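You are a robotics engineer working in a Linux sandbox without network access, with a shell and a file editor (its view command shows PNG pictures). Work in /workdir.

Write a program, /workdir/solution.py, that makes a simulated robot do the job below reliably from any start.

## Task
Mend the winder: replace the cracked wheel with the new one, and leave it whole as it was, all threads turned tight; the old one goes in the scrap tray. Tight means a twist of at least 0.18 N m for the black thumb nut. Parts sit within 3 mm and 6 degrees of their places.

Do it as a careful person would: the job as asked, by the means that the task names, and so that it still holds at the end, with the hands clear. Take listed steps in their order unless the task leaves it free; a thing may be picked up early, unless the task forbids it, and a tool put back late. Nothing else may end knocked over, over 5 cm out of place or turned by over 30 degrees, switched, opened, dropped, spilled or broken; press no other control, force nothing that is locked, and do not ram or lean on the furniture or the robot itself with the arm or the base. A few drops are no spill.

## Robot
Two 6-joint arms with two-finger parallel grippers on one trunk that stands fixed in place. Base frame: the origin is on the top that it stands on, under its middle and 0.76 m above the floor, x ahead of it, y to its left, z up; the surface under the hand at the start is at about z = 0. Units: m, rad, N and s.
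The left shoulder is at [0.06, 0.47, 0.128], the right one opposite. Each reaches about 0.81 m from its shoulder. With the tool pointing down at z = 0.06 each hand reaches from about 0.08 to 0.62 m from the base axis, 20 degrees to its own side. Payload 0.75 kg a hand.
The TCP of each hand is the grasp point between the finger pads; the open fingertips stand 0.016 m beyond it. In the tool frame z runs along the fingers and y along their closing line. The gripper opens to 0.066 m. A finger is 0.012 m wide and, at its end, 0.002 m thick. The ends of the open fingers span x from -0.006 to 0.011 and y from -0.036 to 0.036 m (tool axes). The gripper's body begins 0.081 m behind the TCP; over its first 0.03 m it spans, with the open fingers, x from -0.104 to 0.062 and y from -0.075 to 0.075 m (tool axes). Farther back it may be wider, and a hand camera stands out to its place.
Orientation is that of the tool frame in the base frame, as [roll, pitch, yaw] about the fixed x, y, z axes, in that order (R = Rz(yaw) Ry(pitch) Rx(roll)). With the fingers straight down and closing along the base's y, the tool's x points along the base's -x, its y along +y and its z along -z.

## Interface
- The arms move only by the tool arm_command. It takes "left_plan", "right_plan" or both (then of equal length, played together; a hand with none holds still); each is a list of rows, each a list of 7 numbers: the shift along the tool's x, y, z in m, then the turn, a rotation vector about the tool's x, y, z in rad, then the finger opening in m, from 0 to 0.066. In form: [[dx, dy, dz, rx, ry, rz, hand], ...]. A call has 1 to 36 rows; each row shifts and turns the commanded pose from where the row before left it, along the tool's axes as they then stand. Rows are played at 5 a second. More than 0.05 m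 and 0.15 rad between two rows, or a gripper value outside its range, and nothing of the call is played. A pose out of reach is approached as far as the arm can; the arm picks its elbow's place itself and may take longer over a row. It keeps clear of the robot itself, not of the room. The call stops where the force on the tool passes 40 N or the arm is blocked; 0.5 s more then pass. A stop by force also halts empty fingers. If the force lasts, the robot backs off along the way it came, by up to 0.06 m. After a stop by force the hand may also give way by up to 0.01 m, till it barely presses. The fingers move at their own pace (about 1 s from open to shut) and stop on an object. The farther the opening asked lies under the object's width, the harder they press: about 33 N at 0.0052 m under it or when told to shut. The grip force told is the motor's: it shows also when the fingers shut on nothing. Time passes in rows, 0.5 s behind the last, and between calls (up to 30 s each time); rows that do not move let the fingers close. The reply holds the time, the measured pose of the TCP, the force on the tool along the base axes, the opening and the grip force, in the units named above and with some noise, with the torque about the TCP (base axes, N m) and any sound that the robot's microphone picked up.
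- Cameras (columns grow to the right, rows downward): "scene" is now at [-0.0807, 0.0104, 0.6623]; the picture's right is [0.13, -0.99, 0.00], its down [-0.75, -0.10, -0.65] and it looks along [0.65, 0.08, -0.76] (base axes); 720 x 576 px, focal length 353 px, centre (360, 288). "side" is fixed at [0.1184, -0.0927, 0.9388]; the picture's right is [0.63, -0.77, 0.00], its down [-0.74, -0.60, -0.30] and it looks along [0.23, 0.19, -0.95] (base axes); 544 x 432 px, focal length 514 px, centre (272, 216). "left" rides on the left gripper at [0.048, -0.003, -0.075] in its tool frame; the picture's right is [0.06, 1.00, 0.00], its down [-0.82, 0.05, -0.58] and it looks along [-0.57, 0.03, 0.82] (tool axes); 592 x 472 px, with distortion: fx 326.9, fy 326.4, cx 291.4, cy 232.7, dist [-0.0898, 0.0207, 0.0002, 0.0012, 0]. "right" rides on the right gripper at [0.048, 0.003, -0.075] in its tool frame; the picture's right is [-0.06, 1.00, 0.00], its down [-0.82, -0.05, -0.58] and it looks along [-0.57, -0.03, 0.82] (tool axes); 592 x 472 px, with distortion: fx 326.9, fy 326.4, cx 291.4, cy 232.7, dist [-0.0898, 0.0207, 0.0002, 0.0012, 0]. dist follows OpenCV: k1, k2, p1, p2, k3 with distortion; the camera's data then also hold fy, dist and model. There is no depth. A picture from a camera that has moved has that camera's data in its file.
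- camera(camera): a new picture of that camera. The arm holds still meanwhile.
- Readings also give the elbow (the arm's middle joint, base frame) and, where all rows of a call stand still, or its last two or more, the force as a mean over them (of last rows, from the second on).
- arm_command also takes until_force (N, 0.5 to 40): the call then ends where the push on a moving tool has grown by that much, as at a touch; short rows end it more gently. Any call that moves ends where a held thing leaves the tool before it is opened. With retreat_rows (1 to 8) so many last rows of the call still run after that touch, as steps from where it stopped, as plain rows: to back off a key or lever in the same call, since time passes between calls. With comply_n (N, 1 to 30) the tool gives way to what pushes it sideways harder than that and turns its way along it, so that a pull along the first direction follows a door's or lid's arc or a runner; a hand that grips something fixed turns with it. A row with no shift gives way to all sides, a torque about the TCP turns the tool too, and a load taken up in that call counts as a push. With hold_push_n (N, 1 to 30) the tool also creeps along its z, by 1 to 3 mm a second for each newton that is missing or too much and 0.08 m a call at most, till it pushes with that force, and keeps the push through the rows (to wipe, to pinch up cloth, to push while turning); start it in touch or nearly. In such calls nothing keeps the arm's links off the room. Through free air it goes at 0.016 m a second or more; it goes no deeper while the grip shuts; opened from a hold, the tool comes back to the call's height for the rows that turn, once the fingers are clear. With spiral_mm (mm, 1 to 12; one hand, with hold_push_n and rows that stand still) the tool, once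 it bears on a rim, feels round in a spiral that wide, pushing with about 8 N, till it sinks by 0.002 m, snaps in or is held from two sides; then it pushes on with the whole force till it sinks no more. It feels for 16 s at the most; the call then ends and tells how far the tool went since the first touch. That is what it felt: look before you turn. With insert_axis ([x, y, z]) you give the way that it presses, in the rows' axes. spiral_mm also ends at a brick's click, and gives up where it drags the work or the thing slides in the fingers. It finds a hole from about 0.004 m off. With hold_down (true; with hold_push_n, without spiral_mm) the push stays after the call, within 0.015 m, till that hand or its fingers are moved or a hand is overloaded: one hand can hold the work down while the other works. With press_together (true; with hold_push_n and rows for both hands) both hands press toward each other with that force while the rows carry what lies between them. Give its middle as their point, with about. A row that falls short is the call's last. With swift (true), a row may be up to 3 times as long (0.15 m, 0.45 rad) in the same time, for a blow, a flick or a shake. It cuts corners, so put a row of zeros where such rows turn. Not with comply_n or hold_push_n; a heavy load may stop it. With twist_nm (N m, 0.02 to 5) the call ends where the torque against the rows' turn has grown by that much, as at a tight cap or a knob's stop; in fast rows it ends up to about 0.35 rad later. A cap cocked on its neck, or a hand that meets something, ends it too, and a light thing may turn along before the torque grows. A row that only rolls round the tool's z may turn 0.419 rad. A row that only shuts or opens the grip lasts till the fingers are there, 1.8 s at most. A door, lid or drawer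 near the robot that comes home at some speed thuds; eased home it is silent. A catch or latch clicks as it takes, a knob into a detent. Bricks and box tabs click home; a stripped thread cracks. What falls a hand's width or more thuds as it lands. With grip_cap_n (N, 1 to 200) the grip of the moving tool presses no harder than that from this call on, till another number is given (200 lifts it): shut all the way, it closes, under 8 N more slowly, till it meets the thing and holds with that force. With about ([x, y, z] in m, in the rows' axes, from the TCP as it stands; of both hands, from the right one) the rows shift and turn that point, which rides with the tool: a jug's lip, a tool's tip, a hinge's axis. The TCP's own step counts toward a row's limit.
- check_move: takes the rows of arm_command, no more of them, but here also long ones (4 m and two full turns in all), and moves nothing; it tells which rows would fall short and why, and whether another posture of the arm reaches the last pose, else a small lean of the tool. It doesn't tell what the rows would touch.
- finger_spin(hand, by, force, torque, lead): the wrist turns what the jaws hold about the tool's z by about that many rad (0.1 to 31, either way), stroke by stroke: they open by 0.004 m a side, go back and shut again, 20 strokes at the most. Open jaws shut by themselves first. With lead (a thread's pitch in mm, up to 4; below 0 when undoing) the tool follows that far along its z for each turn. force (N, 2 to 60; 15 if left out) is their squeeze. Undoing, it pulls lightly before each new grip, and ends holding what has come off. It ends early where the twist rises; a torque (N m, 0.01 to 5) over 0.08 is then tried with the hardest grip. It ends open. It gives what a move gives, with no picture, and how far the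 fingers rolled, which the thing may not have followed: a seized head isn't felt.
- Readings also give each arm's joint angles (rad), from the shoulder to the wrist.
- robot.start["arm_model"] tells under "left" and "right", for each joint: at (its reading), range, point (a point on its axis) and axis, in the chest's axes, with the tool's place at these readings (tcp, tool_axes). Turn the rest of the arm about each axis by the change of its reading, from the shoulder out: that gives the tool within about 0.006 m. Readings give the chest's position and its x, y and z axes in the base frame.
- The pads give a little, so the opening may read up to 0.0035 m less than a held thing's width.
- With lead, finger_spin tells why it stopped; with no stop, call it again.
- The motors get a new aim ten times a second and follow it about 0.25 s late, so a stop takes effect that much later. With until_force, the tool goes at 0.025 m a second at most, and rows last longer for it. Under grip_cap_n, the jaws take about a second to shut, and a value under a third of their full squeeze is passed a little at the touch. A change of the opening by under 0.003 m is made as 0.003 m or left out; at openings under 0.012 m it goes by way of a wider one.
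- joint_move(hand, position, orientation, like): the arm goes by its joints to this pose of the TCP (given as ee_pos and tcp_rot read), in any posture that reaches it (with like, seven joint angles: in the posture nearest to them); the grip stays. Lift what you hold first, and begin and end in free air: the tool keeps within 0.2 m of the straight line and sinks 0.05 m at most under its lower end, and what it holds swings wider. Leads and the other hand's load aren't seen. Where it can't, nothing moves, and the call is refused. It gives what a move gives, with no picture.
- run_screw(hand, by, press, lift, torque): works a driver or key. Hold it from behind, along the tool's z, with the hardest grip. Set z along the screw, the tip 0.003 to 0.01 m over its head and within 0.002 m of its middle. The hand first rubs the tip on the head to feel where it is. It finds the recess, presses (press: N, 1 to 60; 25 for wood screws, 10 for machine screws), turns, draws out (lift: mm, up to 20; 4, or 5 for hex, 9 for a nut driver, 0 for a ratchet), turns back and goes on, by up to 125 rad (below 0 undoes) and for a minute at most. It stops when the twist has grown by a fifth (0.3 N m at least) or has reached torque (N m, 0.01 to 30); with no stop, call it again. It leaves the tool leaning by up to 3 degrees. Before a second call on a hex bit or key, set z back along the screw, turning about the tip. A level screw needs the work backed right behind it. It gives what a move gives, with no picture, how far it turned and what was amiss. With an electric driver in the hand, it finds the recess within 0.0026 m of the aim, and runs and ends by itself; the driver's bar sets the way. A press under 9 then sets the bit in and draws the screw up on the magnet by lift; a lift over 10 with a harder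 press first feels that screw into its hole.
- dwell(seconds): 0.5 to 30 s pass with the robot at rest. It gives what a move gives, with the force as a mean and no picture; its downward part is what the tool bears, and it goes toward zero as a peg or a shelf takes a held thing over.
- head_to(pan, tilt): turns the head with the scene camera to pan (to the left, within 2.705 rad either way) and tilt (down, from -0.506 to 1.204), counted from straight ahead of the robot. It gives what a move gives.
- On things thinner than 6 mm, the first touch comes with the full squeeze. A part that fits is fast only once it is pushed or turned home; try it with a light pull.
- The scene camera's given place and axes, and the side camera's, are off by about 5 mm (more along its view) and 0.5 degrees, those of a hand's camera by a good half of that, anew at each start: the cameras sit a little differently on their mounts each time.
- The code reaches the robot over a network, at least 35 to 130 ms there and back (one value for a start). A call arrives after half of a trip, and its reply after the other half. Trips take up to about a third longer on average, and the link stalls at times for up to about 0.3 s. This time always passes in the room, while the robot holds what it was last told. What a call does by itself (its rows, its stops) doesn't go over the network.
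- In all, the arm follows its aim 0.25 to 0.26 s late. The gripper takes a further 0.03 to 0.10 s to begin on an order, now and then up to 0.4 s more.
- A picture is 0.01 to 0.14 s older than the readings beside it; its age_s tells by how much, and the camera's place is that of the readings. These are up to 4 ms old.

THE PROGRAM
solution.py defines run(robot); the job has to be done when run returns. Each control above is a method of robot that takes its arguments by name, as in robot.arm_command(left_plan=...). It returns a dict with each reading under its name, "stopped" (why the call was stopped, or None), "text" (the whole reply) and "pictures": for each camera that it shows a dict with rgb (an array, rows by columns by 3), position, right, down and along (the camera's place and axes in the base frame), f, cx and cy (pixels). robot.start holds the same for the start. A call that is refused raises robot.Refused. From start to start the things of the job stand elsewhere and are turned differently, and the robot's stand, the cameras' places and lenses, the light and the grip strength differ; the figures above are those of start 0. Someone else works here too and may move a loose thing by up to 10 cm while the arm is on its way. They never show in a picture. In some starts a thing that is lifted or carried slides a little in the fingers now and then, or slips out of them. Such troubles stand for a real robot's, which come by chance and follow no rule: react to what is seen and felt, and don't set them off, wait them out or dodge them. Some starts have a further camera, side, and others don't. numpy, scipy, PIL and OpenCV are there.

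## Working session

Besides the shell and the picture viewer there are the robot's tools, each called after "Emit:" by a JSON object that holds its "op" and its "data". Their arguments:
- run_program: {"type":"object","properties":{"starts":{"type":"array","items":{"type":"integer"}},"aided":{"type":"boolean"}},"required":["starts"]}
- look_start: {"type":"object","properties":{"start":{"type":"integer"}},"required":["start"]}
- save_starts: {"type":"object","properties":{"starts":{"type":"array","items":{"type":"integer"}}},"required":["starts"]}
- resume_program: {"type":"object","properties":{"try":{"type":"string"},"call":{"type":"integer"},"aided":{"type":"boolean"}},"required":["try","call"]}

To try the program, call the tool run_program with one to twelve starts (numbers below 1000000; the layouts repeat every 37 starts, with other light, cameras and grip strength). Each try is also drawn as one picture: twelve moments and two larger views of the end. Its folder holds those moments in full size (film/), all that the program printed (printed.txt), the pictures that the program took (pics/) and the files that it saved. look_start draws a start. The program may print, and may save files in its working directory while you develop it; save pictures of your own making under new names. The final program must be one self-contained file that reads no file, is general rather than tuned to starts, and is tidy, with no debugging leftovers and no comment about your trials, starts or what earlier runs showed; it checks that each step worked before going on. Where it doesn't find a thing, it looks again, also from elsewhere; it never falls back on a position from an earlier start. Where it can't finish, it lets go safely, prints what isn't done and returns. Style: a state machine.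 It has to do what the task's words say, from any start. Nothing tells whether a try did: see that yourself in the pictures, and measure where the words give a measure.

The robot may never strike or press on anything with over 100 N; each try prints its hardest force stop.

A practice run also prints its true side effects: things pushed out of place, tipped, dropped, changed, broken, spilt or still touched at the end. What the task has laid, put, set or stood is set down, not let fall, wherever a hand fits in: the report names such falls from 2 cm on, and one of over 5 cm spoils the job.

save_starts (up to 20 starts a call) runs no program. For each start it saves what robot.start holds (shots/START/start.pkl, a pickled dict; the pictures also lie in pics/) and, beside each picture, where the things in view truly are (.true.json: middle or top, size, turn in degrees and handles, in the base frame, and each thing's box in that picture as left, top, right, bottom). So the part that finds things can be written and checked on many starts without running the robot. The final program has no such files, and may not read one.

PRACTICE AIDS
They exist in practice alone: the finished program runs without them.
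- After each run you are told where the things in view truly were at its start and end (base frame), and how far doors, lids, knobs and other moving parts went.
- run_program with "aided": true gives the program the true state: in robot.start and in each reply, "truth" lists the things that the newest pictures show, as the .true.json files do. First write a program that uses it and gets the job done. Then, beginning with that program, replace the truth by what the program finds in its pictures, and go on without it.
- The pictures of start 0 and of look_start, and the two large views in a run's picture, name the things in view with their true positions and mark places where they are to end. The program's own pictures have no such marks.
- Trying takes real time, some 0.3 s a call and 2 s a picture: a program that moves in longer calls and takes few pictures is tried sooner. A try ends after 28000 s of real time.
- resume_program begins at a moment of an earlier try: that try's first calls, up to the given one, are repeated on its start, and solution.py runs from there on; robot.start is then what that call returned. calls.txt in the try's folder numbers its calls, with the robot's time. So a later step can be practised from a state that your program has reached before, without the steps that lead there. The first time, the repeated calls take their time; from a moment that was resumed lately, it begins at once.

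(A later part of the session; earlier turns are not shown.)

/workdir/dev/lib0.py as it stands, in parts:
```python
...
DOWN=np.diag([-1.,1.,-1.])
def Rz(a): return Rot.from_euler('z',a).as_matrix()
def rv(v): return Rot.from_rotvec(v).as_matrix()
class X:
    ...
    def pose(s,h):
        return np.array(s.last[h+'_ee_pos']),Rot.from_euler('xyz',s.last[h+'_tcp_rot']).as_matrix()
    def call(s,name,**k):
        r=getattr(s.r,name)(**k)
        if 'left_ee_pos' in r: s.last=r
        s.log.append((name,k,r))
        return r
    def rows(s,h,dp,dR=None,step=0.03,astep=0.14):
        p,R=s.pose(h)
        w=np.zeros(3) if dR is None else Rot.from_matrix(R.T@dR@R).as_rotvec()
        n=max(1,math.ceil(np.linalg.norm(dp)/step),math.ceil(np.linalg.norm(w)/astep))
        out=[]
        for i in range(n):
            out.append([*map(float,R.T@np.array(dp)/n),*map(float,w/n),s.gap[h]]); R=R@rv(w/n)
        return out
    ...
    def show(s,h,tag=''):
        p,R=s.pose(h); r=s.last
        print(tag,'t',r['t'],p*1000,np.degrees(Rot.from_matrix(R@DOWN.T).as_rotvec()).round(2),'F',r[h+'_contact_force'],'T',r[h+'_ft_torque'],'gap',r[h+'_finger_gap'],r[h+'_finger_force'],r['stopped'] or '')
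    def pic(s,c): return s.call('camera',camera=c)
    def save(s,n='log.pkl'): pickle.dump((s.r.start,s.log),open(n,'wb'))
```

Emit:
{"op": "run_program", "data": {"starts": [0], "aided": true}}

```text
start 0: the program ran to its end; ended at 53 s after 61 calls; force stops 0; side effects: none; picture: runs/003_start0/film.png
truly, at the start (base frame, m): crank wheel middle [0.315, 0.061, 0.047], turned -90.0 degrees; winder spindle middle [0.315, -0.033, 0.046], turned -90.0 degrees; teal bobbin middle [0.315, -0.033, 0.056], turned -90.0 degrees; teal cotton reel middle [0.315, -0.088, 0.046], turned -90.0 degrees; new wheel middle [0.295, -0.185, 0.022], turned -90.0 degrees; steel bridge middle [0.315, 0.0, 0.056], turned -90.0 degrees; black thumb nut middle [0.274, 0.0, 0.067], turned -90.0 degrees; black thumb nut middle [0.356, 0.0, 0.067], turned -90.0 degrees; cracked wheel middle [0.315, 0.0, 0.039], turned -90.0 degrees; scrap tray top [0.32, 0.195, 0.013], turned -90.0 degrees; scrap tray middle [0.32, 0.195, 0.02], turned -90.0 degrees; bobbin winder middle [0.315, 0.0, 0.042], turned -90.0 degrees; beige work board middle [0.34, 0.0, 0.012], turned -90.0 degrees; leaflet middle [0.63, -0.071, 0.133], turned -103.0 degrees; wrist strap middle [0.276, -0.43, 0.002]; charging cable plug middle [0.325, -0.448, 0.003], turned -54.0 degrees
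truly, at the end (base frame, m): crank wheel middle [0.315, 0.061, 0.047], turned -90.0 degrees; winder spindle middle [0.315, -0.033, 0.046], turned -90.0 degrees; teal bobbin middle [0.315, -0.033, 0.056], turned -90.0 degrees; teal cotton reel middle [0.315, -0.088, 0.046], turned -90.0 degrees; new wheel middle [0.295, -0.185, 0.022], turned -90.0 degrees; steel bridge middle [0.315, 0.0, 0.056], turned -90.0 degrees; black thumb nut middle [0.274, 0.0, 0.067], turned -90.0 degrees; black thumb nut middle [0.356, 0.0, 0.067], turned -90.0 degrees; cracked wheel middle [0.315, 0.0, 0.039], turned -90.0 degrees; scrap tray top [0.32, 0.195, 0.013], turned -90.0 degrees; bobbin winder middle [0.315, 0.0, 0.042], turned -90.0 degrees; beige work board middle [0.34, 0.0, 0.012], turned -90.0 degrees; scrap tray middle [0.32, 0.195, 0.02], turned -90.0 degrees; wrist strap middle [0.276, -0.43, 0.002]; charging cable plug middle [0.325, -0.448, 0.003], turned -54.0 degrees; leaflet middle [0.63, -0.071, 0.133], turned -103.0 degrees
2, 0.0] gap 0.066 0.0 
[0, 1, 0] -1 t 24.3 [300.    1.  108.7] [1.24 0.52 0.09] F [-1.8, 5.2, -3.3] T [-0.03, -0.05, -0.03] gap 0.066 0.1 
[0, 1, 0] -1 t 25.1 [300.5  -0.5 111.8] [0.89 0.29 0.02] F [-3.0, 7.0, -4.2] T [-0.15, -0.13, -0.02] gap 0.066 0.1 
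[0, 1, 0] -1 t 25.9 [300.9  -1.3 113.1] [ 0.72  0.17 -0.04] F [-3.3, 7.9, -3.4] T [-0.17, -0.16, -0.04] gap 0.066 0.2 
[0, 0, 1] 1 t 26.7 [300.7  -1.2 113.3] [0.78 0.29 0.09] F [-2.9, 6.0, -3.3] T [-0.15, -0.11, -0.01] gap 0.066 0.0 
[0, 0, 1] 1 t 27.5 [300.6  -1.2 113.6] [0.78 0.29 0.09] F [-2.8, 6.6, -3.5] T [-0.13, -0.12, -0.03] gap 0.066 0.1 
[0, 0, 1] 1 t 28.3 [300.6  -1.1 114.3] [0.78 0.29 0.09] F [-3.4, 6.8, -2.9] T [-0.13, -0.13, -0.03] gap 0.066 0.0 
[0, 0, 1] 1 t 29.1 [300.4  -1.  116.2] [ 0.78  0.29 -0.03] F [-3.6, 6.8, -3.1] T [-0.14, -0.09, 0.0] gap 0.066 0.0 
[0, 0, 1] 1 t 29.9 [300.5  -1.6 118. ] [0.66 0.17 0.02] F [-3.8, 7.6, -3.3] T [-0.13, -0.08, -0.01] gap 0.066 0.0 
[0, 0, 1] 1 t 30.7 [300.4  -1.5 118.3] [0.66 0.29 0.02] F [-2.8, 5.6, -3.3] T [-0.12, -0.14, -0.03] gap 0.066 0.0 
[0, 0, 1] -1 t 31.4 [300.4  -1.5 118.4] [0.66 0.29 0.02] F [2.2, -1.6, 0.2] T [0.2, 0.03, 0.02] gap 0.066 0.1 
[0, 0, 1] -1 t 32.2 [300.7  -2.  118.4] [0.61 0.17 0.09] F [2.2, -4.6, 1.7] T [0.17, 0.09, 0.02] gap 0.066 0.1 
[0, 0, 1] -1 t 33.0 [300.7  -2.  118.4] [0.49 0.17 0.09] F [0.8, -0.1, 0.1] T [0.11, 0.03, -0.03] gap 0.066 0.1 
[0, 0, 1] -1 t 33.8 [301.1  -2.1 118.3] [0.49 0.17 0.09] F [0.8, -0.6, 1.1] T [0.18, 0.06, 0.02] gap 0.066 0.2 
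[0, 0, 1] -1 t 34.6 [301.3  -2.5 118.2] [0.43 0.11 0.09] F [0.1, -1.8, 2.3] T [0.16, 0.06, -0.01] gap 0.066 0.0 
[0, 0, 1] -1 t 35.4 [301.5  -2.7 118.3] [0.32 0.11 0.09] F [-0.2, -1.0, 1.3] T [0.17, 0.06, 0.0] gap 0.066 0.1 
C t 38.5 [327.   -0.6 122.1] [-0.24  0.39 89.41] F [-6.7, 10.9, -2.5] T [0.0, 0.05, -0.06] gap 0.066 0.1 
D t 44.6 [332.2  -0.1 119.6] [  0.16  -0.34 -89.59] F [-4.1, 6.3, -1.4] T [-0.18, -0.05, 0.02] gap 0.066 0.1 
E t 47.7 [377.9  48.2 100.8] [ 1.7   0.96 -1.02] F [9.5, -12.4, 0.6] T [0.17, 0.04, 0.03] gap 0.066 0.1 
F t 49.2 [360.3  30.7 201.1] [  0.12 -28.42   0.59] F [5.2, -12.2, 2.7] T [0.1, 0.13, 0.07] gap 0.066 0.1 
gap t 50.4 [360.4  30.7 202.1] [  0.24 -28.7    0.62] F [5.2, -9.3, 0.0] T [-0.1, -0.03, -0.04] gap 0.04 0.0 
gap t 51.7 [360.2  31.  202.4] [  0.24 -28.7    0.62] F [3.1, -5.5, -0.1] T [-0.04, -0.02, -0.02] gap 0.02 0.1 
gap t 52.8 [360.3  31.  202.5] [  0.24 -28.7    0.62] F [3.3, -6.7, -0.1] T [-0.09, -0.03, -0.01] gap 0.0 25.6
```

```bash
cd /workdir; ls runs/003_start0 runs/003_start0/pics; head -c 5500 runs/003_start0/printed.txt
```

```text
runs/003_start0:
calls.txt
film
film.png
log.pkl
pics
printed.txt
solution.py

runs/003_start0/pics:
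000_left.json
000_left.png
000_right.json
000_right.png
000_scene.json
000_scene.png
000_side.json
000_side.png
002_scene.json
002_scene.png
004_left.json
004_left.png
008_left.json
008_left.png
051_left.json
051_left.png
053_left.json
053_left.png
057_left.json
057_left.png
060_left.json
060_left.png
062_left.json
062_left.png
064_left.json
064_left.png
066_left.json
066_left.png
069_left.json
069_left.png
070_scene.json
070_scene.png
t: 2.0
left_ee_pos: [0.3317, 0.1264, 0.2614]
left_tcp_rot: [3.131, -0.007, 3.14]
left_contact_force: [-1.7, 2.9, -1.2]
left_ft_torque: [-0.1, -0.16, -0.04]
left_finger_gap: 0.066
left_finger_force: 0.2
left_joint angles: [0.902, 0.309, 0.0, 1.044, 0.0, 1.803, 0.899]
left_elbow: [0.152, 0.354, 0.3958]
right_ee_pos: [0.2544, -0.315, 0.2483]
right_tcp_rot: [-3.14, -0.003, -3.138]
right_contact_force: [4.3, 4.6, 3.7]
right_ft_torque: [-0.11, 0.1, -0.03]
right_finger_gap: 0.066
right_finger_force: 0.0
right_joint angles: [0.674, -0.36, 0.0, 1.869, 0.002, 1.635, 0.668]
right_elbow: [0.0211, -0.501, 0.43]
right joints allow a turn about the tool's z of: [2.269, -3.665]
chest position: [0.0001, 0.0, 0.128]
chest axes: [[1.0, 0.0, 0.0], [0.0, 1.0, 0.0], [0.0, 0.0, 1.0]]
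head pan, tilt: [0.129, 0.86]
dict_keys(['stopped', 'text', 't', 'left_ee_pos', 'left_tcp_rot', 'left_contact_force', 'left_ft_torque', 'left_finger_gap', 'left_finger_force', 'left_joint angles', 'left_elbow', 'right_ee_pos', 'right_tcp_rot', 'right_contact_force', 'right_ft_torque', 'right_finger_gap', 'right_finger_force', 'right_joint angles', 'right_elbow', "right joints allow a turn about the tool's z of", 'chest position', 'chest axes', 'head pan, tilt', 'truth', 'pictures']) dict_keys([])
A t 4.0 [299.4   3.5 162.1] [ 0.09 -0.23  0.09] F [-2.3, 6.0, -1.2] T [0.1, 0.1, -0.01] gap 0.066 0.0 
taken dict_keys(['stopped', 'text', 'taken', 'truth', 'pictures'])
zero t 4.9 [299.4   2.6 162. ] [-0.09 -0.52  0.09] F [-0.6, 3.2, 0.6] T [0.12, 0.1, -0.06] gap 0.066 0.0 
zero t 5.7 [299.4   2.5 161.9] [-0.09 -0.52  0.09] F [-1.2, 3.1, -0.6] T [0.08, 0.14, 0.0] gap 0.066 0.0 
B t 6.7 [301.4  -3.5 125.6] [-0.61 -0.52  0.09] F [0.8, -1.6, 2.7] T [0.14, 0.02, 0.01] gap 0.066 0.1 
[1, 0, 0] 1 t 7.5 [301.4  -3.2 123.9] [-0.49 -0.4   0.09] F [-2.3, 1.8, 1.7] T [0.11, -0.05, 0.01] gap 0.066 0.1 
[1, 0, 0] 1 t 8.3 [301.5  -3.2 122.1] [-0.26 -0.29  0.09] F [-5.1, 8.6, -1.8] T [-0.12, -0.15, 0.06] gap 0.066 0.1 
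[1, 0, 0] 1 t 9.1 [301.5  -3.2 121.9] [-0.21 -0.29  0.09] F [-5.5, 8.2, -1.8] T [-0.13, -0.13, -0.01] gap 0.066 0.0 
[1, 0, 0] 1 t 9.9 [302.6  -3.2 121. ] [-0.09 -0.23  0.09] F [-6.4, 10.8, -3.6] T [-0.11, -0.13, 0.03] gap 0.066 0.1 
[1, 0, 0] 1 t 10.7 [303.6  -3.2 121.7] [-0.09 -0.23  0.09] F [-7.4, 11.9, -3.0] T [-0.1, -0.14, 0.03] gap 0.066 0.0 
[1, 0, 0] 1 t 11.5 [306.   -3.  120.6] [-0.09 -0.23  0.09] F [-6.6, 12.1, -3.2] T [-0.07, -0.11, 0.03] gap 0.066 0.2 
[1, 0, 0] -1 t 12.4 [306.1  -2.9 120.5] [-0.09 -0.23  0.09] F [0.3, -0.3, 2.3] T [0.13, 0.01, 0.03] gap 0.066 0.0 
[1, 0, 0] -1 t 13.2 [306.1  -2.9 120.3] [-0.09 -0.23  0.09] F [-1.4, 1.6, 0.4] T [0.09, -0.03, 0.0] gap 0.066 0.1 
[1, 0, 0] -1 t 14.0 [305.8  -2.9 119.9] [-0.02 -0.23  0.09] F [1.7, -4.1, 2.6] T [0.19, 0.03, 0.0] gap 0.066 0.0 
[1, 0, 0] -1 t 14.8 [304.4  -2.6 118.2] [ 0.09 -0.11 -0.02] F [3.6, -6.5, 2.4] T [0.14, 0.01, 0.0] gap 0.066 0.0 
[1, 0, 0] -1 t 15.6 [304.   -2.2 117.2] [0.32 0.   0.03] F [3.3, -7.0, 2.9] T [0.16, 0.03, -0.03] gap 0.066 0.2 
[1, 0, 0] -1 t 16.4 [303.1  -2.5 117. ] [0.32 0.   0.09] F [1.8, -3.3, 1.4] T [0.15, 0.02, -0.01] gap 0.066 0.0 
[0, 1, 0] 1 t 17.2 [302.9  -2.4 116. ] [0.44 0.11 0.02] F [3.3, -6.5, 3.1] T [0.16, 0.05, -0.03] gap 0.066 0.0 
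[0, 1, 0] 1 t 18.0 [302.2  -1.8 114.5] [0.61 0.23 0.09] F [4.7, -8.3, 2.9] T [0.16, 0.04, -0.02] gap 0.066 0.1 
[0, 1, 0] 1 t 18.8 [301.8  -0.5 112. ] [ 0.84  0.29 -0.03] F [4.5, -8.8, 2.5] T [0.17, 0.02, -0.02] gap 0.066 0.1 
[0, 1, 0] 1 t 19.6 [301.1   0.8 108.3] [ 1.18  0.52 -0.04] F [5.2, -11.4, 1.7] T [0.19, 0.05, 0.0] gap 0.066 0.0 
[0, 1, 0] 1 t 20.4 [300.3   2.  105.9] [1.41 0.57 0.08] F [6.2, -11.7, 0.8] T [0.17, 0.05, 0.02] gap 0.066 0.0 
[0, 1, 0] 1 t 21.2 [300.3   2.5 105. ] [1.58 0.69 0.08] F [6.2, -12.8, 1.2] T [0.17, 0.05, 0.02] gap 0.066 0.0 
[0, 1, 0] -1 t 22.0 [300.2   2.7 104.7] [1.58 0.69 0.08] F [4.8, -9.2, -1.1] T [0.04, -0.03, 0.02] gap 0.066 0.1 
[0, 1, 0] -1 t 22.8 [300.2   2.5 105.2] [1.52 0.69 0.08] F [-1.1, 3.7, -3.9] T [-0.11, -0.09, -0.02] gap 0.066 0.1 
[0, 1, 0] -1 t 23.6 [299.8   1.4 107.3] [1.29 0.57 0.08] F [-2.3, 5.0, -3.3] T [-0.12, -0.12, 0.0] gap 0.066 0.0 
[0, 1, 0] -1 t 24.3 [300.    1.  108.7] [1.24 0.52 0.09] F [-1.8, 5.2, -3.3] T [-0.03, -0.05, -0.03] gap 0.066 0.1 
[0, 1, 0] -1 t 25.1 [300.5  -0.5 111.8] [0.89 0.29 0.02] F [-3.0, 7.0, -4.2] T [-0.15, -0.13, -0.02] gap 0.066 0.1 
[0, 1, 0] -1 t 25.9 [300.9  -1.3 113.1] [ 0.72  0.17 -0.04] F [-3.3, 7.9, -3.4] T [-0.17, -0.16, -0.04] gap 0.066 0.2 
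[0, 0, 1] 1 t 26.7 [300.7  -1.2 113.3] [0.78 0.29 0.09] F [-2.9, 6.0, -3.3] T [-0.15, -0.11, -0.01] gap 0.066 0.0 
[0, 0, 1] 1 t 27.5 [300.6  -1.2 113.6] [0.78 0.29 0.09] F [-2.8, 6.6, -3.5] T [-0.13, -0.12, -0.03] gap 0.066 0.1 
[0, 0, 1] 1 t 28.3 [300.6  -1.1 114.3] [0.78 0.29 0.09] F [-3.4, 6.8, -2.9] T [-0.13, -0.13, -0.03] gap 0.066 0.0 
[0, 0, 1] 1 t 29.1 [300.4  -1.  116.2] [ 0.78  0.29 -0.03] F [-3.6, 6.8, -3.1] T [-0.14, -0.09, 0.0] gap 0.066 0.0 
[0, 0, 1] 1 t 29.9 [300.5  -1.6 118. ] [0.66 0.17 0.02] F [-3.8, 7.6, -3.3] T [-0.13, -0.08, -0.01] gap 0.066 0.0 
[0, 0, 1] 1 t 30.7 [300.4  -1.5 118.3] [0.66 0.29 0.02] F [-2.8, 5.6, -3.3] T [-0.12, -0.14, -0.03] gap 0.066 0.0 
[0, 0, 1] -1 t 31.4 [300.4  -1.5 118.4] [0.66 0.29 0.02] F [2.2, -1.6, 0.2] T [0.2, 0.03, 0.02] gap 0.066 0.1 
[0, 0, 1] -1 t 32.2 [300.7  -2.  118.4] [0.61 0.17 0.09] F [2.2, -4.6, 1.7] T [0.17, 0.09, 0.02] gap 0.066 0.1 
[0, 0, 1] -1 t 33.0 [300.7  -2.  118.4] [0.49 0.17 0.09] F [0.8, -0.1, 0
```

```bash
cd /workdir; cat > dev/grid.py <<'E'
import sys,cv2,numpy as np,os
# grid.py out cols scale [crop=x0,y0,x1,y1] files...
out=sys.argv[1]; cols=int(sys.argv[2]); sc=float(sys.argv[3]); fs=sys.argv[4:]
crop=None
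if fs[0].startswith('crop='): crop=list(map(int,fs[0][5:].split(','))); fs=fs[1:]
ims=[]
for f in fs:
    im=cv2.imread(f)
    if crop: im=im[crop[1]:crop[3],crop[0]:crop[2]]
    g=min(2.0,110/max(im.mean(),1)); im=np.clip(im*max(g*0.8,1),0,255).astype(np.uint8)
    im=cv2.resize(im,None,fx=sc,fy=sc,interpolation=cv2.INTER_CUBIC if sc>1 else cv2.INTER_AREA)
    if ims and im.shape!=ims[0].shape: im=cv2.resize(im,ims[0].shape[1::-1])
    cv2.putText(im,os.path.basename(f)[:-4],(4,16),0,0.5,(0,255,255),1); ims.append(im)
while len(ims)%cols: ims.append(ims[0]*0)
cv2.imwrite(out,np.vstack([np.hstack(ims[i:i+cols]) for i in range(0,len(ims),cols)]))
E
P=runs/003_start0/pics; python3 dev/grid.py dev/a.png 3 1 $P/004_left.png $P/008_left.png $P/053_left.png $P/057_left.png $P/060_left.png $P/062_left.png $P/064_left.png $P/066_left.png $P/069_left.png
```

```text
(no output)
```

View /workdir/dev/a.png

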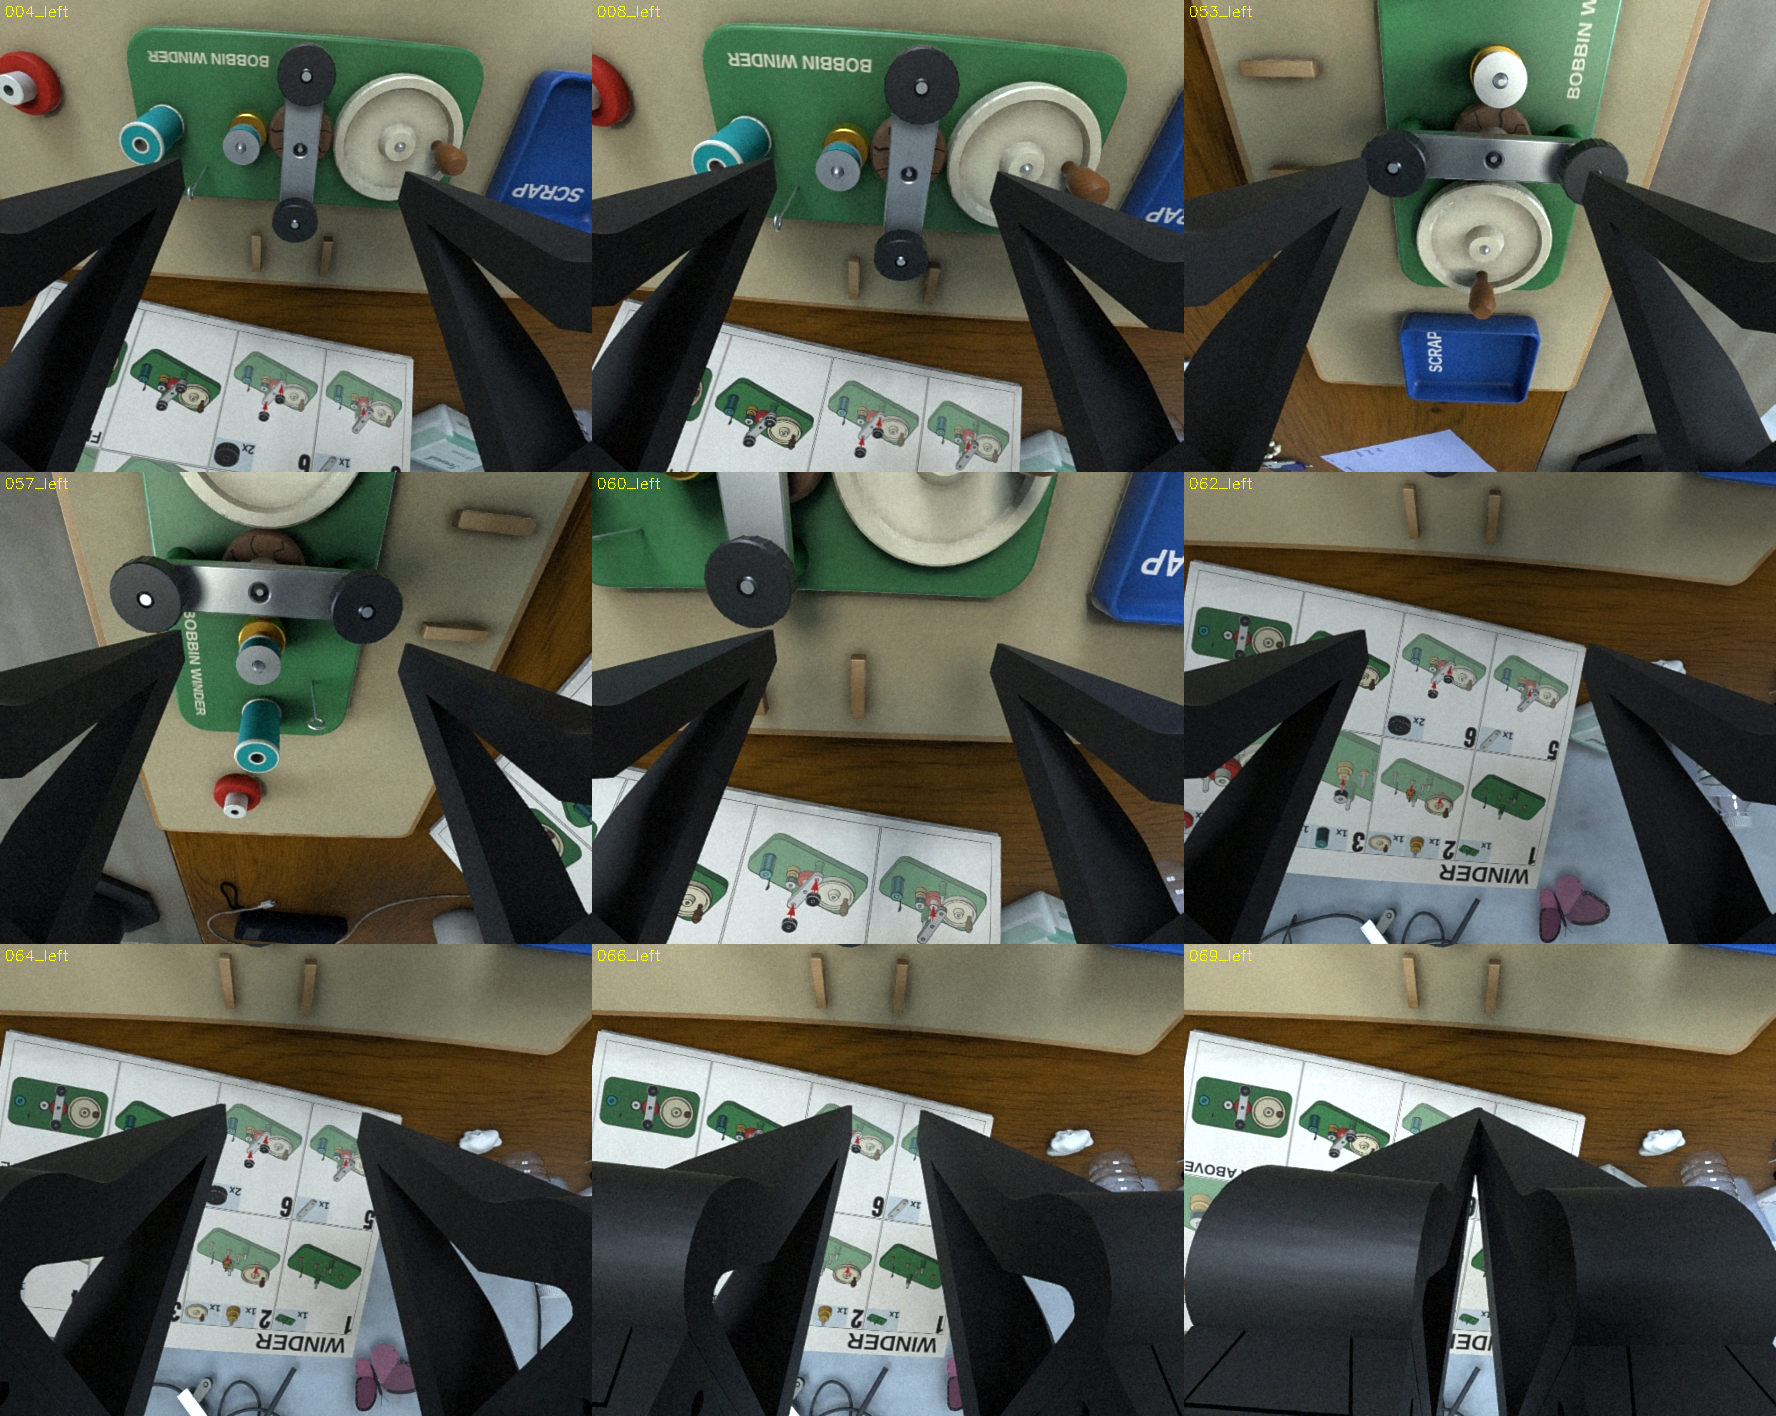

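```bash
cd /workdir; cat >> dev/lib0.py <<'E'
class Kin:
    J=[0,1,3,4,5,6]
    def __init__(s,start,h):
        m=start['arm_model'][h]; c=np.array(start['chest position']); A=np.array(start['chest axes']).T
        s.q0=np.array(m['at'])[s.J]; s.pt=np.array(m['point'])[s.J]+c; ax=np.array(m['axis'])[s.J]
        s.ax=ax/np.linalg.norm(ax,axis=1)[:,None]; s.tcp=np.array(m['tcp'])+c
        U,_,V=np.linalg.svd(np.array(m['tool_axes']).T); s.R0=U@V
    def fk(s,q,jac=False):
        R=np.eye(3); t=np.zeros(3); P=[];A=[]
        for i in range(6):
            P.append(R@s.pt[i]+t); A.append(R@s.ax[i])
            Ri=rv(s.ax[i]*(q[i]-s.q0[i])); t=t+R@(s.pt[i]-Ri@s.pt[i]); R=R@Ri
        p=R@s.tcp+t
        if not jac: return p,R@s.R0
        P=np.array(P);A=np.array(A)
        return p,R@s.R0,np.vstack([np.cross(A,p-P).T,A.T])
    def ik(s,p,R,q):
        q=np.array(q,float)
        for i in range(40):
            p0,R0,J=s.fk(q,True); e=np.r_[p-p0,Rot.from_matrix(R@R0.T).as_rotvec()]
            if np.abs(e).max()<1e-7: break
            d=np.linalg.solve(J.T@J+1e-6*np.eye(6),J.T@e); q+=d*min(1,0.3/np.abs(d).max())
        return q
E
cat > dev/an1.py <<'E'
import sys; sys.path.insert(0,'dev')
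from lib0 import *
st,log=pickle.load(open(sys.argv[1],'rb')); h='left'
K=Kin(st,h); p=np.array(st[h+'_ee_pos']); R=Rot.from_euler('xyz',st[h+'_tcp_rot']).as_matrix()
np.set_printoptions(precision=1)
qp=None
for n,k,r in log:
    if h+'_plan' not in k: continue
    for row in k[h+'_plan']:
        p=p+R@row[:3]; R=R@rv(row[3:6])
    q=np.array(r[h+'_joint angles'])[K.J]; qc=K.ik(p,R,q)
    pf,Rf,J=K.fk(q,True)
    tau=J.T@np.r_[r[h+'_contact_force'],r[h+'_ft_torque']]
    print(r['t'],'qc',(qc*1000).round(0).astype(int),'q-qc',(q-qc)*1000,'p-pc',(r[h+'_ee_pos']-p)*1000,'tau',tau)
E
python3 dev/an1.py runs/003_start0/log.pkl
```

```text
4.0 qc [1099  651  822    1 1668 1098] q-qc [ -0.6 -19.2  25.5  -3.8  -8.2   0. ] p-pc [-0.7  3.6  2.3] tau [-0.4  0.5  1.6 -0.1  1.4 -0. ]
4.9 qc [1099  651  822    1 1668 1098] q-qc [  1.4 -17.2  25.5  -5.8 -12.2   3. ] p-pc [-0.7  2.7  2.2] tau [-0.4 -0.3  0.5 -0.1  0.8 -0.1]
5.7 qc [1099  651  822    1 1668 1098] q-qc [  1.4 -17.2  25.5  -5.8 -12.2   3. ] p-pc [-0.7  2.6  2.1] tau [-0.2  0.3  0.9  0.   0.8 -0. ]
6.7 qc [1098  662  944    8 1542 1095] q-qc [  2.4 -12.9  -2.6 -10.1  -3.    6. ] p-pc [ 1.1 -1.   7.7] tau [-0.  -1.3 -1.1 -0.  -0.2  0. ]
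7.5 qc [1096  664  940    8 1544 1093] q-qc [  4.1 -13.1   2.3 -10.1  -5.7   7.6] p-pc [ 0.1 -0.7  6. ] tau [ 0.6 -0.8  0.1  0.2  0.6  0. ]
8.3 qc [1094  666  936    8 1545 1092] q-qc [  5.7 -12.3   6.2 -10.1  -7.3   9.3] p-pc [-0.8 -0.7  4.2] tau [0.3 0.8 2.4 0.1 1.8 0.1]
9.1 qc [1093  669  932    8 1547 1090] q-qc [  7.4 -12.5   9.1 -10.   -8.1  10.9] p-pc [-1.8 -0.7  4.1] tau [ 0.6  0.8  2.4  0.2  1.8 -0. ]
9.9 qc [1091  671  928    8 1549 1088] q-qc [  7.1  -9.8   7.1 -10.   -5.8  11.6] p-pc [-1.7 -0.7  3.2] tau [0.4 1.8 3.5 0.1 2.3 0. ]
10.7 qc [1089  673  924    8 1551 1087] q-qc [  6.7 -10.1   6.1 -10.   -5.5  11.2] p-pc [-1.7 -0.7  3.9] tau [0.6 1.5 3.6 0.2 2.6 0. ]
11.5 qc [1088  675  920    8 1552 1085] q-qc [  5.4  -7.4   3.2 -10.   -4.3   7.9] p-pc [-0.3 -0.4  2.8] tau [ 0.1  1.7  3.7 -0.   2.6  0. ]
12.4 qc [1089  673  924    8 1551 1087] q-qc [  3.7  -5.1  -0.9 -10.   -4.5   6.2] p-pc [ 0.8 -0.4  2.7] tau [-0.1 -1.1 -0.7 -0.1  0.   0. ]
13.2 qc [1091  671  928    8 1549 1088] q-qc [  2.1  -2.8  -4.9 -10.   -2.8   4.6] p-pc [ 1.8 -0.4  2.5] tau [ 0.3 -0.1  0.4  0.   0.5 -0. ]
14.0 qc [1093  669  932    8 1547 1090] q-qc [  0.4  -0.5  -6.9 -10.   -1.1   2.9] p-pc [ 2.5 -0.4  2.1] tau [ 0.2 -1.2 -1.5  0.  -0.7 -0. ]
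14.8 qc [1094  666  936    8 1545 1092] q-qc [ -0.3   1.7  -3.8 -10.1  -0.3   2.3] p-pc [ 2.1 -0.1  0.3] tau [-0.1 -1.2 -2.1 -0.1 -1.4 -0. ]
15.6 qc [1096  664  940    8 1544 1093] q-qc [ -1.9   3.9  -4.7 -10.1  -0.6   0.6] p-pc [ 2.7  0.3 -0.7] tau [ 0.2 -1.5 -2.3  0.  -1.4 -0. ]
16.4 qc [1098  662  944    8 1542 1095] q-qc [ -1.6   6.1  -8.6 -10.1   1.    1. ] p-pc [ 2.8  0.  -0.9] tau [-0.  -0.6 -1.1 -0.1 -0.6 -0. ]
17.2 qc [1097  658  951    8 1539 1094] q-qc [ -0.8  10.4 -12.2 -10.1   2.3   1.9] p-pc [ 2.6 -0.9 -1.9] tau [ 0.1 -1.6 -2.3 -0.  -1.3 -0. ]
18.0 qc [1096  653  959    8 1535 1093] q-qc [  2.1  14.6 -14.6 -10.1   3.6   4.8] p-pc [ 1.9 -1.3 -3.4] tau [-0.2 -1.5 -2.7 -0.1 -1.7 -0. ]
18.8 qc [1095  649  966    8 1532 1092] q-qc [  3.   18.8 -13.  -10.1   5.8   5.6] p-pc [ 1.5 -1.  -5.9] tau [ 0.  -1.3 -2.7 -0.1 -1.8 -0. ]
19.6 qc [1094  645  973    8 1529 1091] q-qc [  3.8  21.9  -6.4 -10.1   2.    6.5] p-pc [ 0.8 -0.7 -9.5] tau [ 0.3 -1.  -3.   0.1 -2.3 -0. ]
20.4 qc [1093  641  981    8 1526 1091] q-qc [  4.7  26.   -4.7 -10.1   1.2   7.4] p-pc [ -0.   -0.5 -11.9] tau [-0.1 -0.5 -3.  -0.1 -2.5  0. ]
21.2 qc [1092  637  988    8 1523 1090] q-qc [  3.6  30.1  -8.9 -10.1   2.3   8.3] p-pc [ -0.   -1.  -12.8] tau [ 0.2 -0.8 -3.3  0.  -2.7  0. ]
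22.0 qc [1093  641  981    8 1526 1091] q-qc [  2.7  24.    0.3 -10.1  -0.8   7.4] p-pc [ -0.1   0.2 -13.1] tau [-0.   0.4 -2.  -0.1 -2.1  0. ]
22.8 qc [1094  645  973    8 1529 1091] q-qc [  1.8  19.9   5.6 -10.1  -4.    6.5] p-pc [ -0.1   1.  -12.7] tau [-0.4  2.   1.8 -0.2  0.6 -0. ]
23.6 qc [1095  649  966    8 1532 1092] q-qc [  3.   15.8   8.  -10.1  -5.3   5.6] p-pc [ -0.5   0.9 -10.6] tau [-0.1  1.7  2.  -0.1  0.9  0. ]
24.3 qc [1096  653  959    8 1536 1093] q-qc [  2.1  11.6  10.5 -10.1  -4.5   4.7] p-pc [-0.3  1.5 -9.2] tau [-0.4  1.8  2.1 -0.2  1.  -0. ]
25.1 qc [1097  658  951    8 1539 1094] q-qc [  1.2   7.4   7.  -10.1  -4.8   3.9] p-pc [ 0.2  1.  -6.1] tau [-0.3  2.1  2.7 -0.1  1.3 -0. ]
25.9 qc [1098  662  943    8 1542 1095] q-qc [  2.4   3.2  11.5 -10.1  -8.1   3. ] p-pc [ 0.6  1.2 -4.8] tau [-0.3  1.7  2.6 -0.2  1.5 -0. ]
26.7 qc [1098  662  940    8 1545 1095] q-qc [  2.4   3.3  14.5 -10.1  -9.3   5. ] p-pc [ 0.4  1.3 -5.6] tau [-0.1  1.7  2.2 -0.1  1.1 -0. ]
27.5 qc [1098  661  937    8 1549 1095] q-qc [  2.4   3.5  15.5 -10.1 -10.5   4.9] p-pc [ 0.3  1.3 -6.3] tau [-0.2  1.8  2.4 -0.1  1.2 -0. ]
28.3 qc [1098  661  934    8 1552 1095] q-qc [  2.4   3.7  14.6 -10.1 -10.7   4.9] p-pc [ 0.3  1.4 -6.6] tau [-0.   1.5  2.3 -0.1  1.3 -0. ]
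29.1 qc [1098  661  931    8 1555 1095] q-qc [  2.4   3.9  12.6 -10.1  -6.9   4.9] p-pc [ 0.1  1.5 -5.7] tau [0.1 1.6 2.4 0.  1.4 0. ]
29.9 qc [1098  661  928    8 1558 1095] q-qc [  2.5   4.    8.7 -10.1  -6.1   4.9] p-pc [ 0.2  0.9 -4.9] tau [-0.   1.7  2.6 -0.   1.5 -0. ]
30.7 qc [1098  661  925    8 1561 1095] q-qc [ 2.5  4.1  9.8 -8.1 -8.4  4.9] p-pc [ 0.1  1.  -5.6] tau [ 0.   1.6  2.1 -0.1  1.1 -0. ]
31.4 qc [1098  661  928    8 1558 1095] q-qc [ 2.5  4.   6.7 -8.1 -5.2  4.9] p-pc [ 0.1  1.  -4.5] tau [-0.7  0.1 -0.4 -0.3 -0.3  0. ]
32.2 qc [1098  661  931    8 1555 1095] q-qc [ 2.4  3.9  3.6 -8.1 -4.9  4.9] p-pc [ 0.4  0.5 -3.5] tau [ 0.  -0.8 -1.4  0.  -0.8  0. ]
33.0 qc [1098  661  934    8 1552 1095] q-qc [ 2.4  3.7  0.5 -8.1 -1.7  4.9] p-pc [ 0.4  0.5 -2.5] tau [-0.3  0.1 -0.  -0.2  0.  -0. ]
33.8 qc [1098  661  938    8 1548 1095] q-qc [ 2.4  3.6 -2.5 -8.1  1.5  5. ] p-pc [ 0.8  0.4 -1.6] tau [-0.3 -0.4 -0.3 -0.1  0.   0. ]
34.6 qc [1098  662  941    8 1545 1095] q-qc [ 2.4  3.4 -5.6 -8.1  0.7  5. ] p-pc [ 1.   0.  -0.7] tau [ 0.4 -1.1 -0.9  0.1 -0.2 -0. ]
35.4 qc [1098  662  944    8 1542 1095] q-qc [ 2.4  3.3 -6.6 -8.1  2.9  5. ] p-pc [ 1.2 -0.2  0.4] tau [ 0.3 -0.5 -0.4  0.1  0.   0. ]
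38.5 qc [1048  713  847    9 1581 2615] q-qc [ 3.6 -5.9  2.8 -3.5 -0.8 -2.4] p-pc [-1.8 -0.7  2.7] tau [ 0.3  1.5  3.3  0.1  2.6 -0.1]
41.6 qc [1045  724  834    4 1589 1051] q-qc [ 0.3 -5.  -1.2  1.1  4.   3. ] p-pc [-0.9 -0.3  3.2] tau [ 0.4 -0.   0.6  0.1  0.8 -0. ]
44.6 qc [1048  721  842   -1 1582 -525] q-qc [-1.1  0.4 -9.  -3.8  3.   8. ] p-pc [ 1.3 -0.4  2.8] tau [0.2 0.6 1.7 0.1 1.3 0. ]
47.7 qc [ 920  651  965    3 1533  911] q-qc [ 6.8 33.  -3.2 -5.8 -1.9 -2.6] p-pc [ -1.3  -1.8 -16.3] tau [-0.1 -0.6 -3.5 -0.1 -3.   0. ]
49.2 qc [1132  424 1100 -458 1387 1180] q-qc [ 1.5 33.  -6.4  1.6  3.9  2.5] p-pc [ -0.1  -3.5 -15.5] tau [ 1.3 -0.3 -3.  -0.1 -2.5  0. ]
50.4 qc [1132  424 1100 -458 1387 1180] q-qc [ 3.5 32.  -6.4 -3.4  3.9  3.5] p-pc [  0.   -3.5 -14.5] tau [ 0.6  0.7 -1.9 -0.1 -2.2  0. ]
51.7 qc [1132  424 1100 -458 1387 1180] q-qc [ 3.5 32.  -6.4 -3.4  5.9  3.5] p-pc [ -0.2  -3.2 -14.2] tau [ 0.3  0.5 -1.1 -0.1 -1.3  0. ]
52.8 qc [1132  424 1100 -458 1387 1180] q-qc [ 3.5 32.  -6.4 -3.4  5.9  3.5] p-pc [ -0.1  -3.2 -14.1] tau [ 0.6  0.5 -1.3  0.  -1.5  0. ]
```

```bash
cd /workdir; P=runs/003_start0/pics; python3 dev/grid.py dev/a.png 1 3 crop=60,10,560,290 $P/008_left.png $P/057_left.png
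```

```text
(no output)
```

View /workdir/dev/a.png

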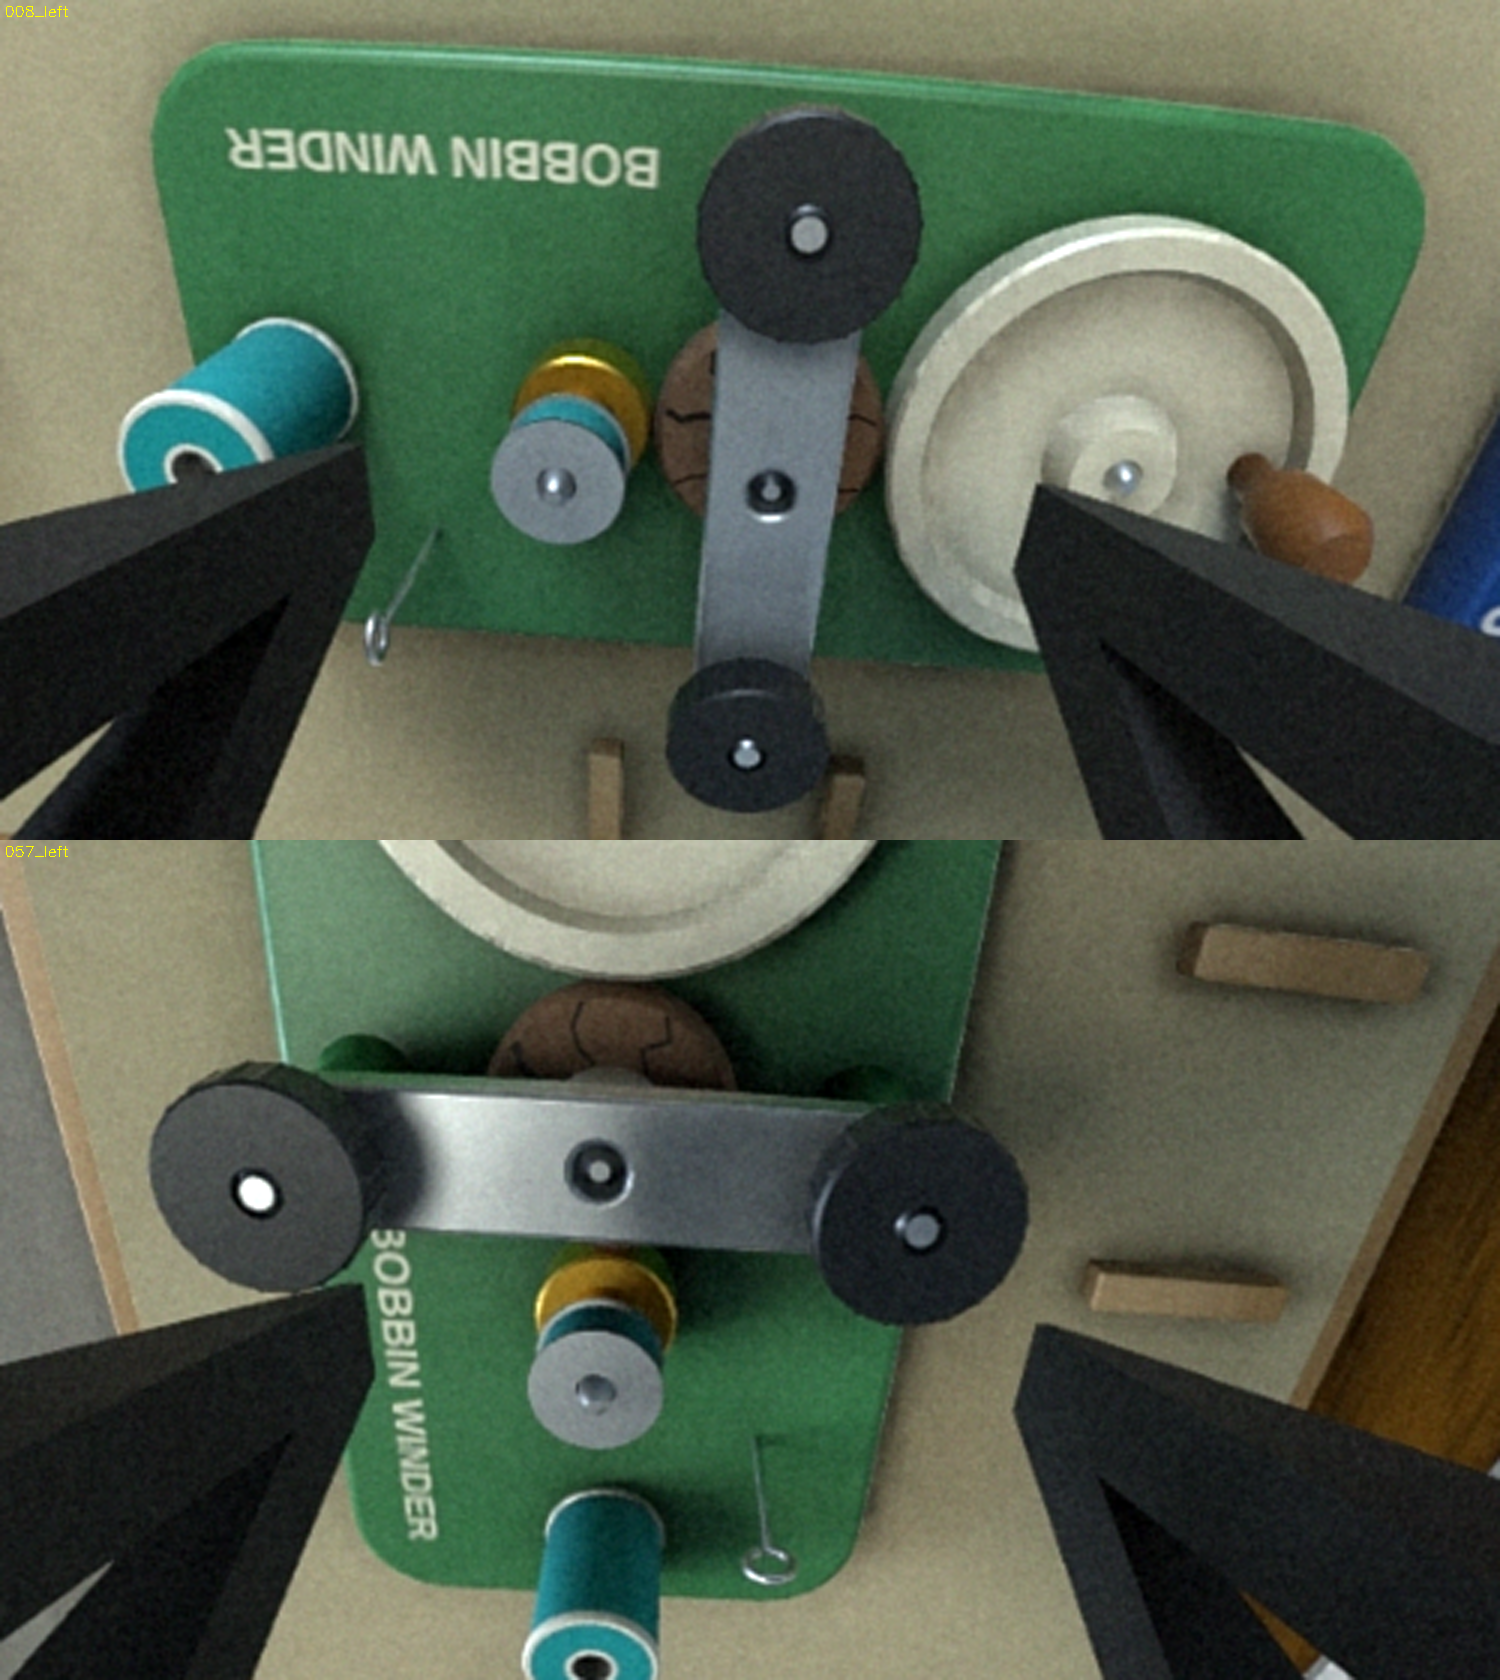

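```bash
cd /workdir; cat >> dev/lib0.py <<'E'
class Arm:
    def __init__(s,x,h):
        s.x=x; s.h=h; s.K=Kin(x.r.start,h); s.pc,s.Rc=x.pose(h); s.qc=s.q()
        s.band=np.array([[-5,-30,-8,-5,-5,-5],[5,12,8,5,5,5]])*1e-3
    def q(s):
        p,R=s.x.pose(s.h); q=np.array(s.x.last[s.h+'_joint angles'])[Kin.J]
        p0,R0,J=s.K.fk(q,True); e=np.r_[p-p0,Rot.from_matrix(R@R0.T).as_rotvec()]
        W=np.r_[[1/1e-4]*3,[1/4e-4]*3]
        A=np.vstack([J*W[:,None],np.eye(6)/4e-4])
        return q+np.linalg.lstsq(A,np.r_[e*W,np.zeros(6)],rcond=None)[0]
    def send(s,qc,step=0.03,extra=0,nmin=1,**k):
        p,R=s.K.fk(qc); w=Rot.from_matrix(s.Rc.T@R).as_rotvec(); dp=p-s.pc
        n=max(nmin,math.ceil(np.linalg.norm(dp)/step),math.ceil(np.linalg.norm(w)/0.14)); rows=[]; Rr=s.Rc
        for i in range(n):
            rows.append([*map(float,Rr.T@dp/n),*map(float,w/n),s.x.gap[s.h]]); Rr=Rr@rv(w/n)
        rows+=[[0]*6+[s.x.gap[s.h]]]*extra
        s.pc,s.Rc,s.qc=p,R,np.array(qc)
        return s.x.call('arm_command',**{s.h+'_plan':rows},**k)
    def go(s,p,R,n=1,verbose=False,tol=0.0006):
        qd=s.K.ik(np.array(p),R,s.q())
        for i in range(n):
            q=s.q(); e=qd-q
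            if verbose: print('   e',(e*1000).round(1),'qc-q',((s.qc-q)*1000).round(1),'dp',((s.K.fk(q)[0]-p)*1000).round(1))
            if np.abs(e).max()<tol*2: break
            up=(e>0).astype(int); b=s.band[up,range(6)]
            act=np.abs(e)>tol
            qc=np.where(act,qd+b,q+s.band.mean(0))
            s.send(qc,extra=1)
            q2=s.q()
            for j in range(6):
                if act[j]:
                    s.band[up[j],j]=qc[j]-q2[j] if (q2[j]-q[j])*np.sign(e[j])>0.0005 else b[j]+np.sign(e[j])*max(abs(e[j]),0.0015)
        if verbose: q=s.q(); e=qd-q; print('  =e',(e*1000).round(1),'qc-q',((s.qc-q)*1000).round(1),'dp',((s.K.fk(q)[0]-p)*1000).round(1))
E
cat > dev/e2.py <<'E'
def run(robot):
    x=X(robot); h='left'; rng=np.random.default_rng(1)
    try:
        A=Arm(x,'left'); B=Arm(x,'right')
        B.go([0.22,-0.36,0.22],DOWN)
        for yaw in (0,45,90,45,0,-45,-90,-130,-60,0):
            for k in range(4):
                tilt=np.r_[rng.uniform(-0.15,0.15,2),0]*(k>1)
                R=Rz(np.radians(yaw))@rv(tilt)@DOWN
                z=[0.125,0.16,0.14,0.19][k]
                cam=np.array([0.315,0.0,0])+Rz(np.radians(yaw))@np.array([rng.uniform(-0.04,0.02),rng.uniform(-0.02,0.02),0])
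                if yaw==0 and k==3: cam+=[0.05,0.03,0]
                p=np.array([cam[0],cam[1],z])
                A.go(p,R,n=6 if k==0 else 1,verbose=k==0); x.show(h,f'{yaw} {k}'); x.pic(h)
        for yaw,p in ((90,[0.315,-0.03,0.13]),(0,[0.26,0.0,0.13]),(-90,[0.315,0.09,0.13]),(-60,[0.30,0.09,0.13])):
            A.go(p,Rz(np.radians(yaw/2))@DOWN)
            A.go(p,Rz(np.radians(yaw))@rv([0,-0.5,0])@DOWN); x.show(h,'obl'); x.pic(h)
        A.go([0.25,0.3,0.2],DOWN)
        h='right'
        for p in ([0.295,-0.185,0.16],[0.295,-0.185,0.07],[0.27,-0.185,0.07],[0.30,-0.1,0.16],[0.315,0,0.13],[0.4,-0.06,0.14]):
            B.go(p,DOWN,n=2); x.show(h); x.pic(h)
    finally: x.save()
E
cat dev/lib0.py dev/e2.py > solution.py
```

```text
(no output)
```

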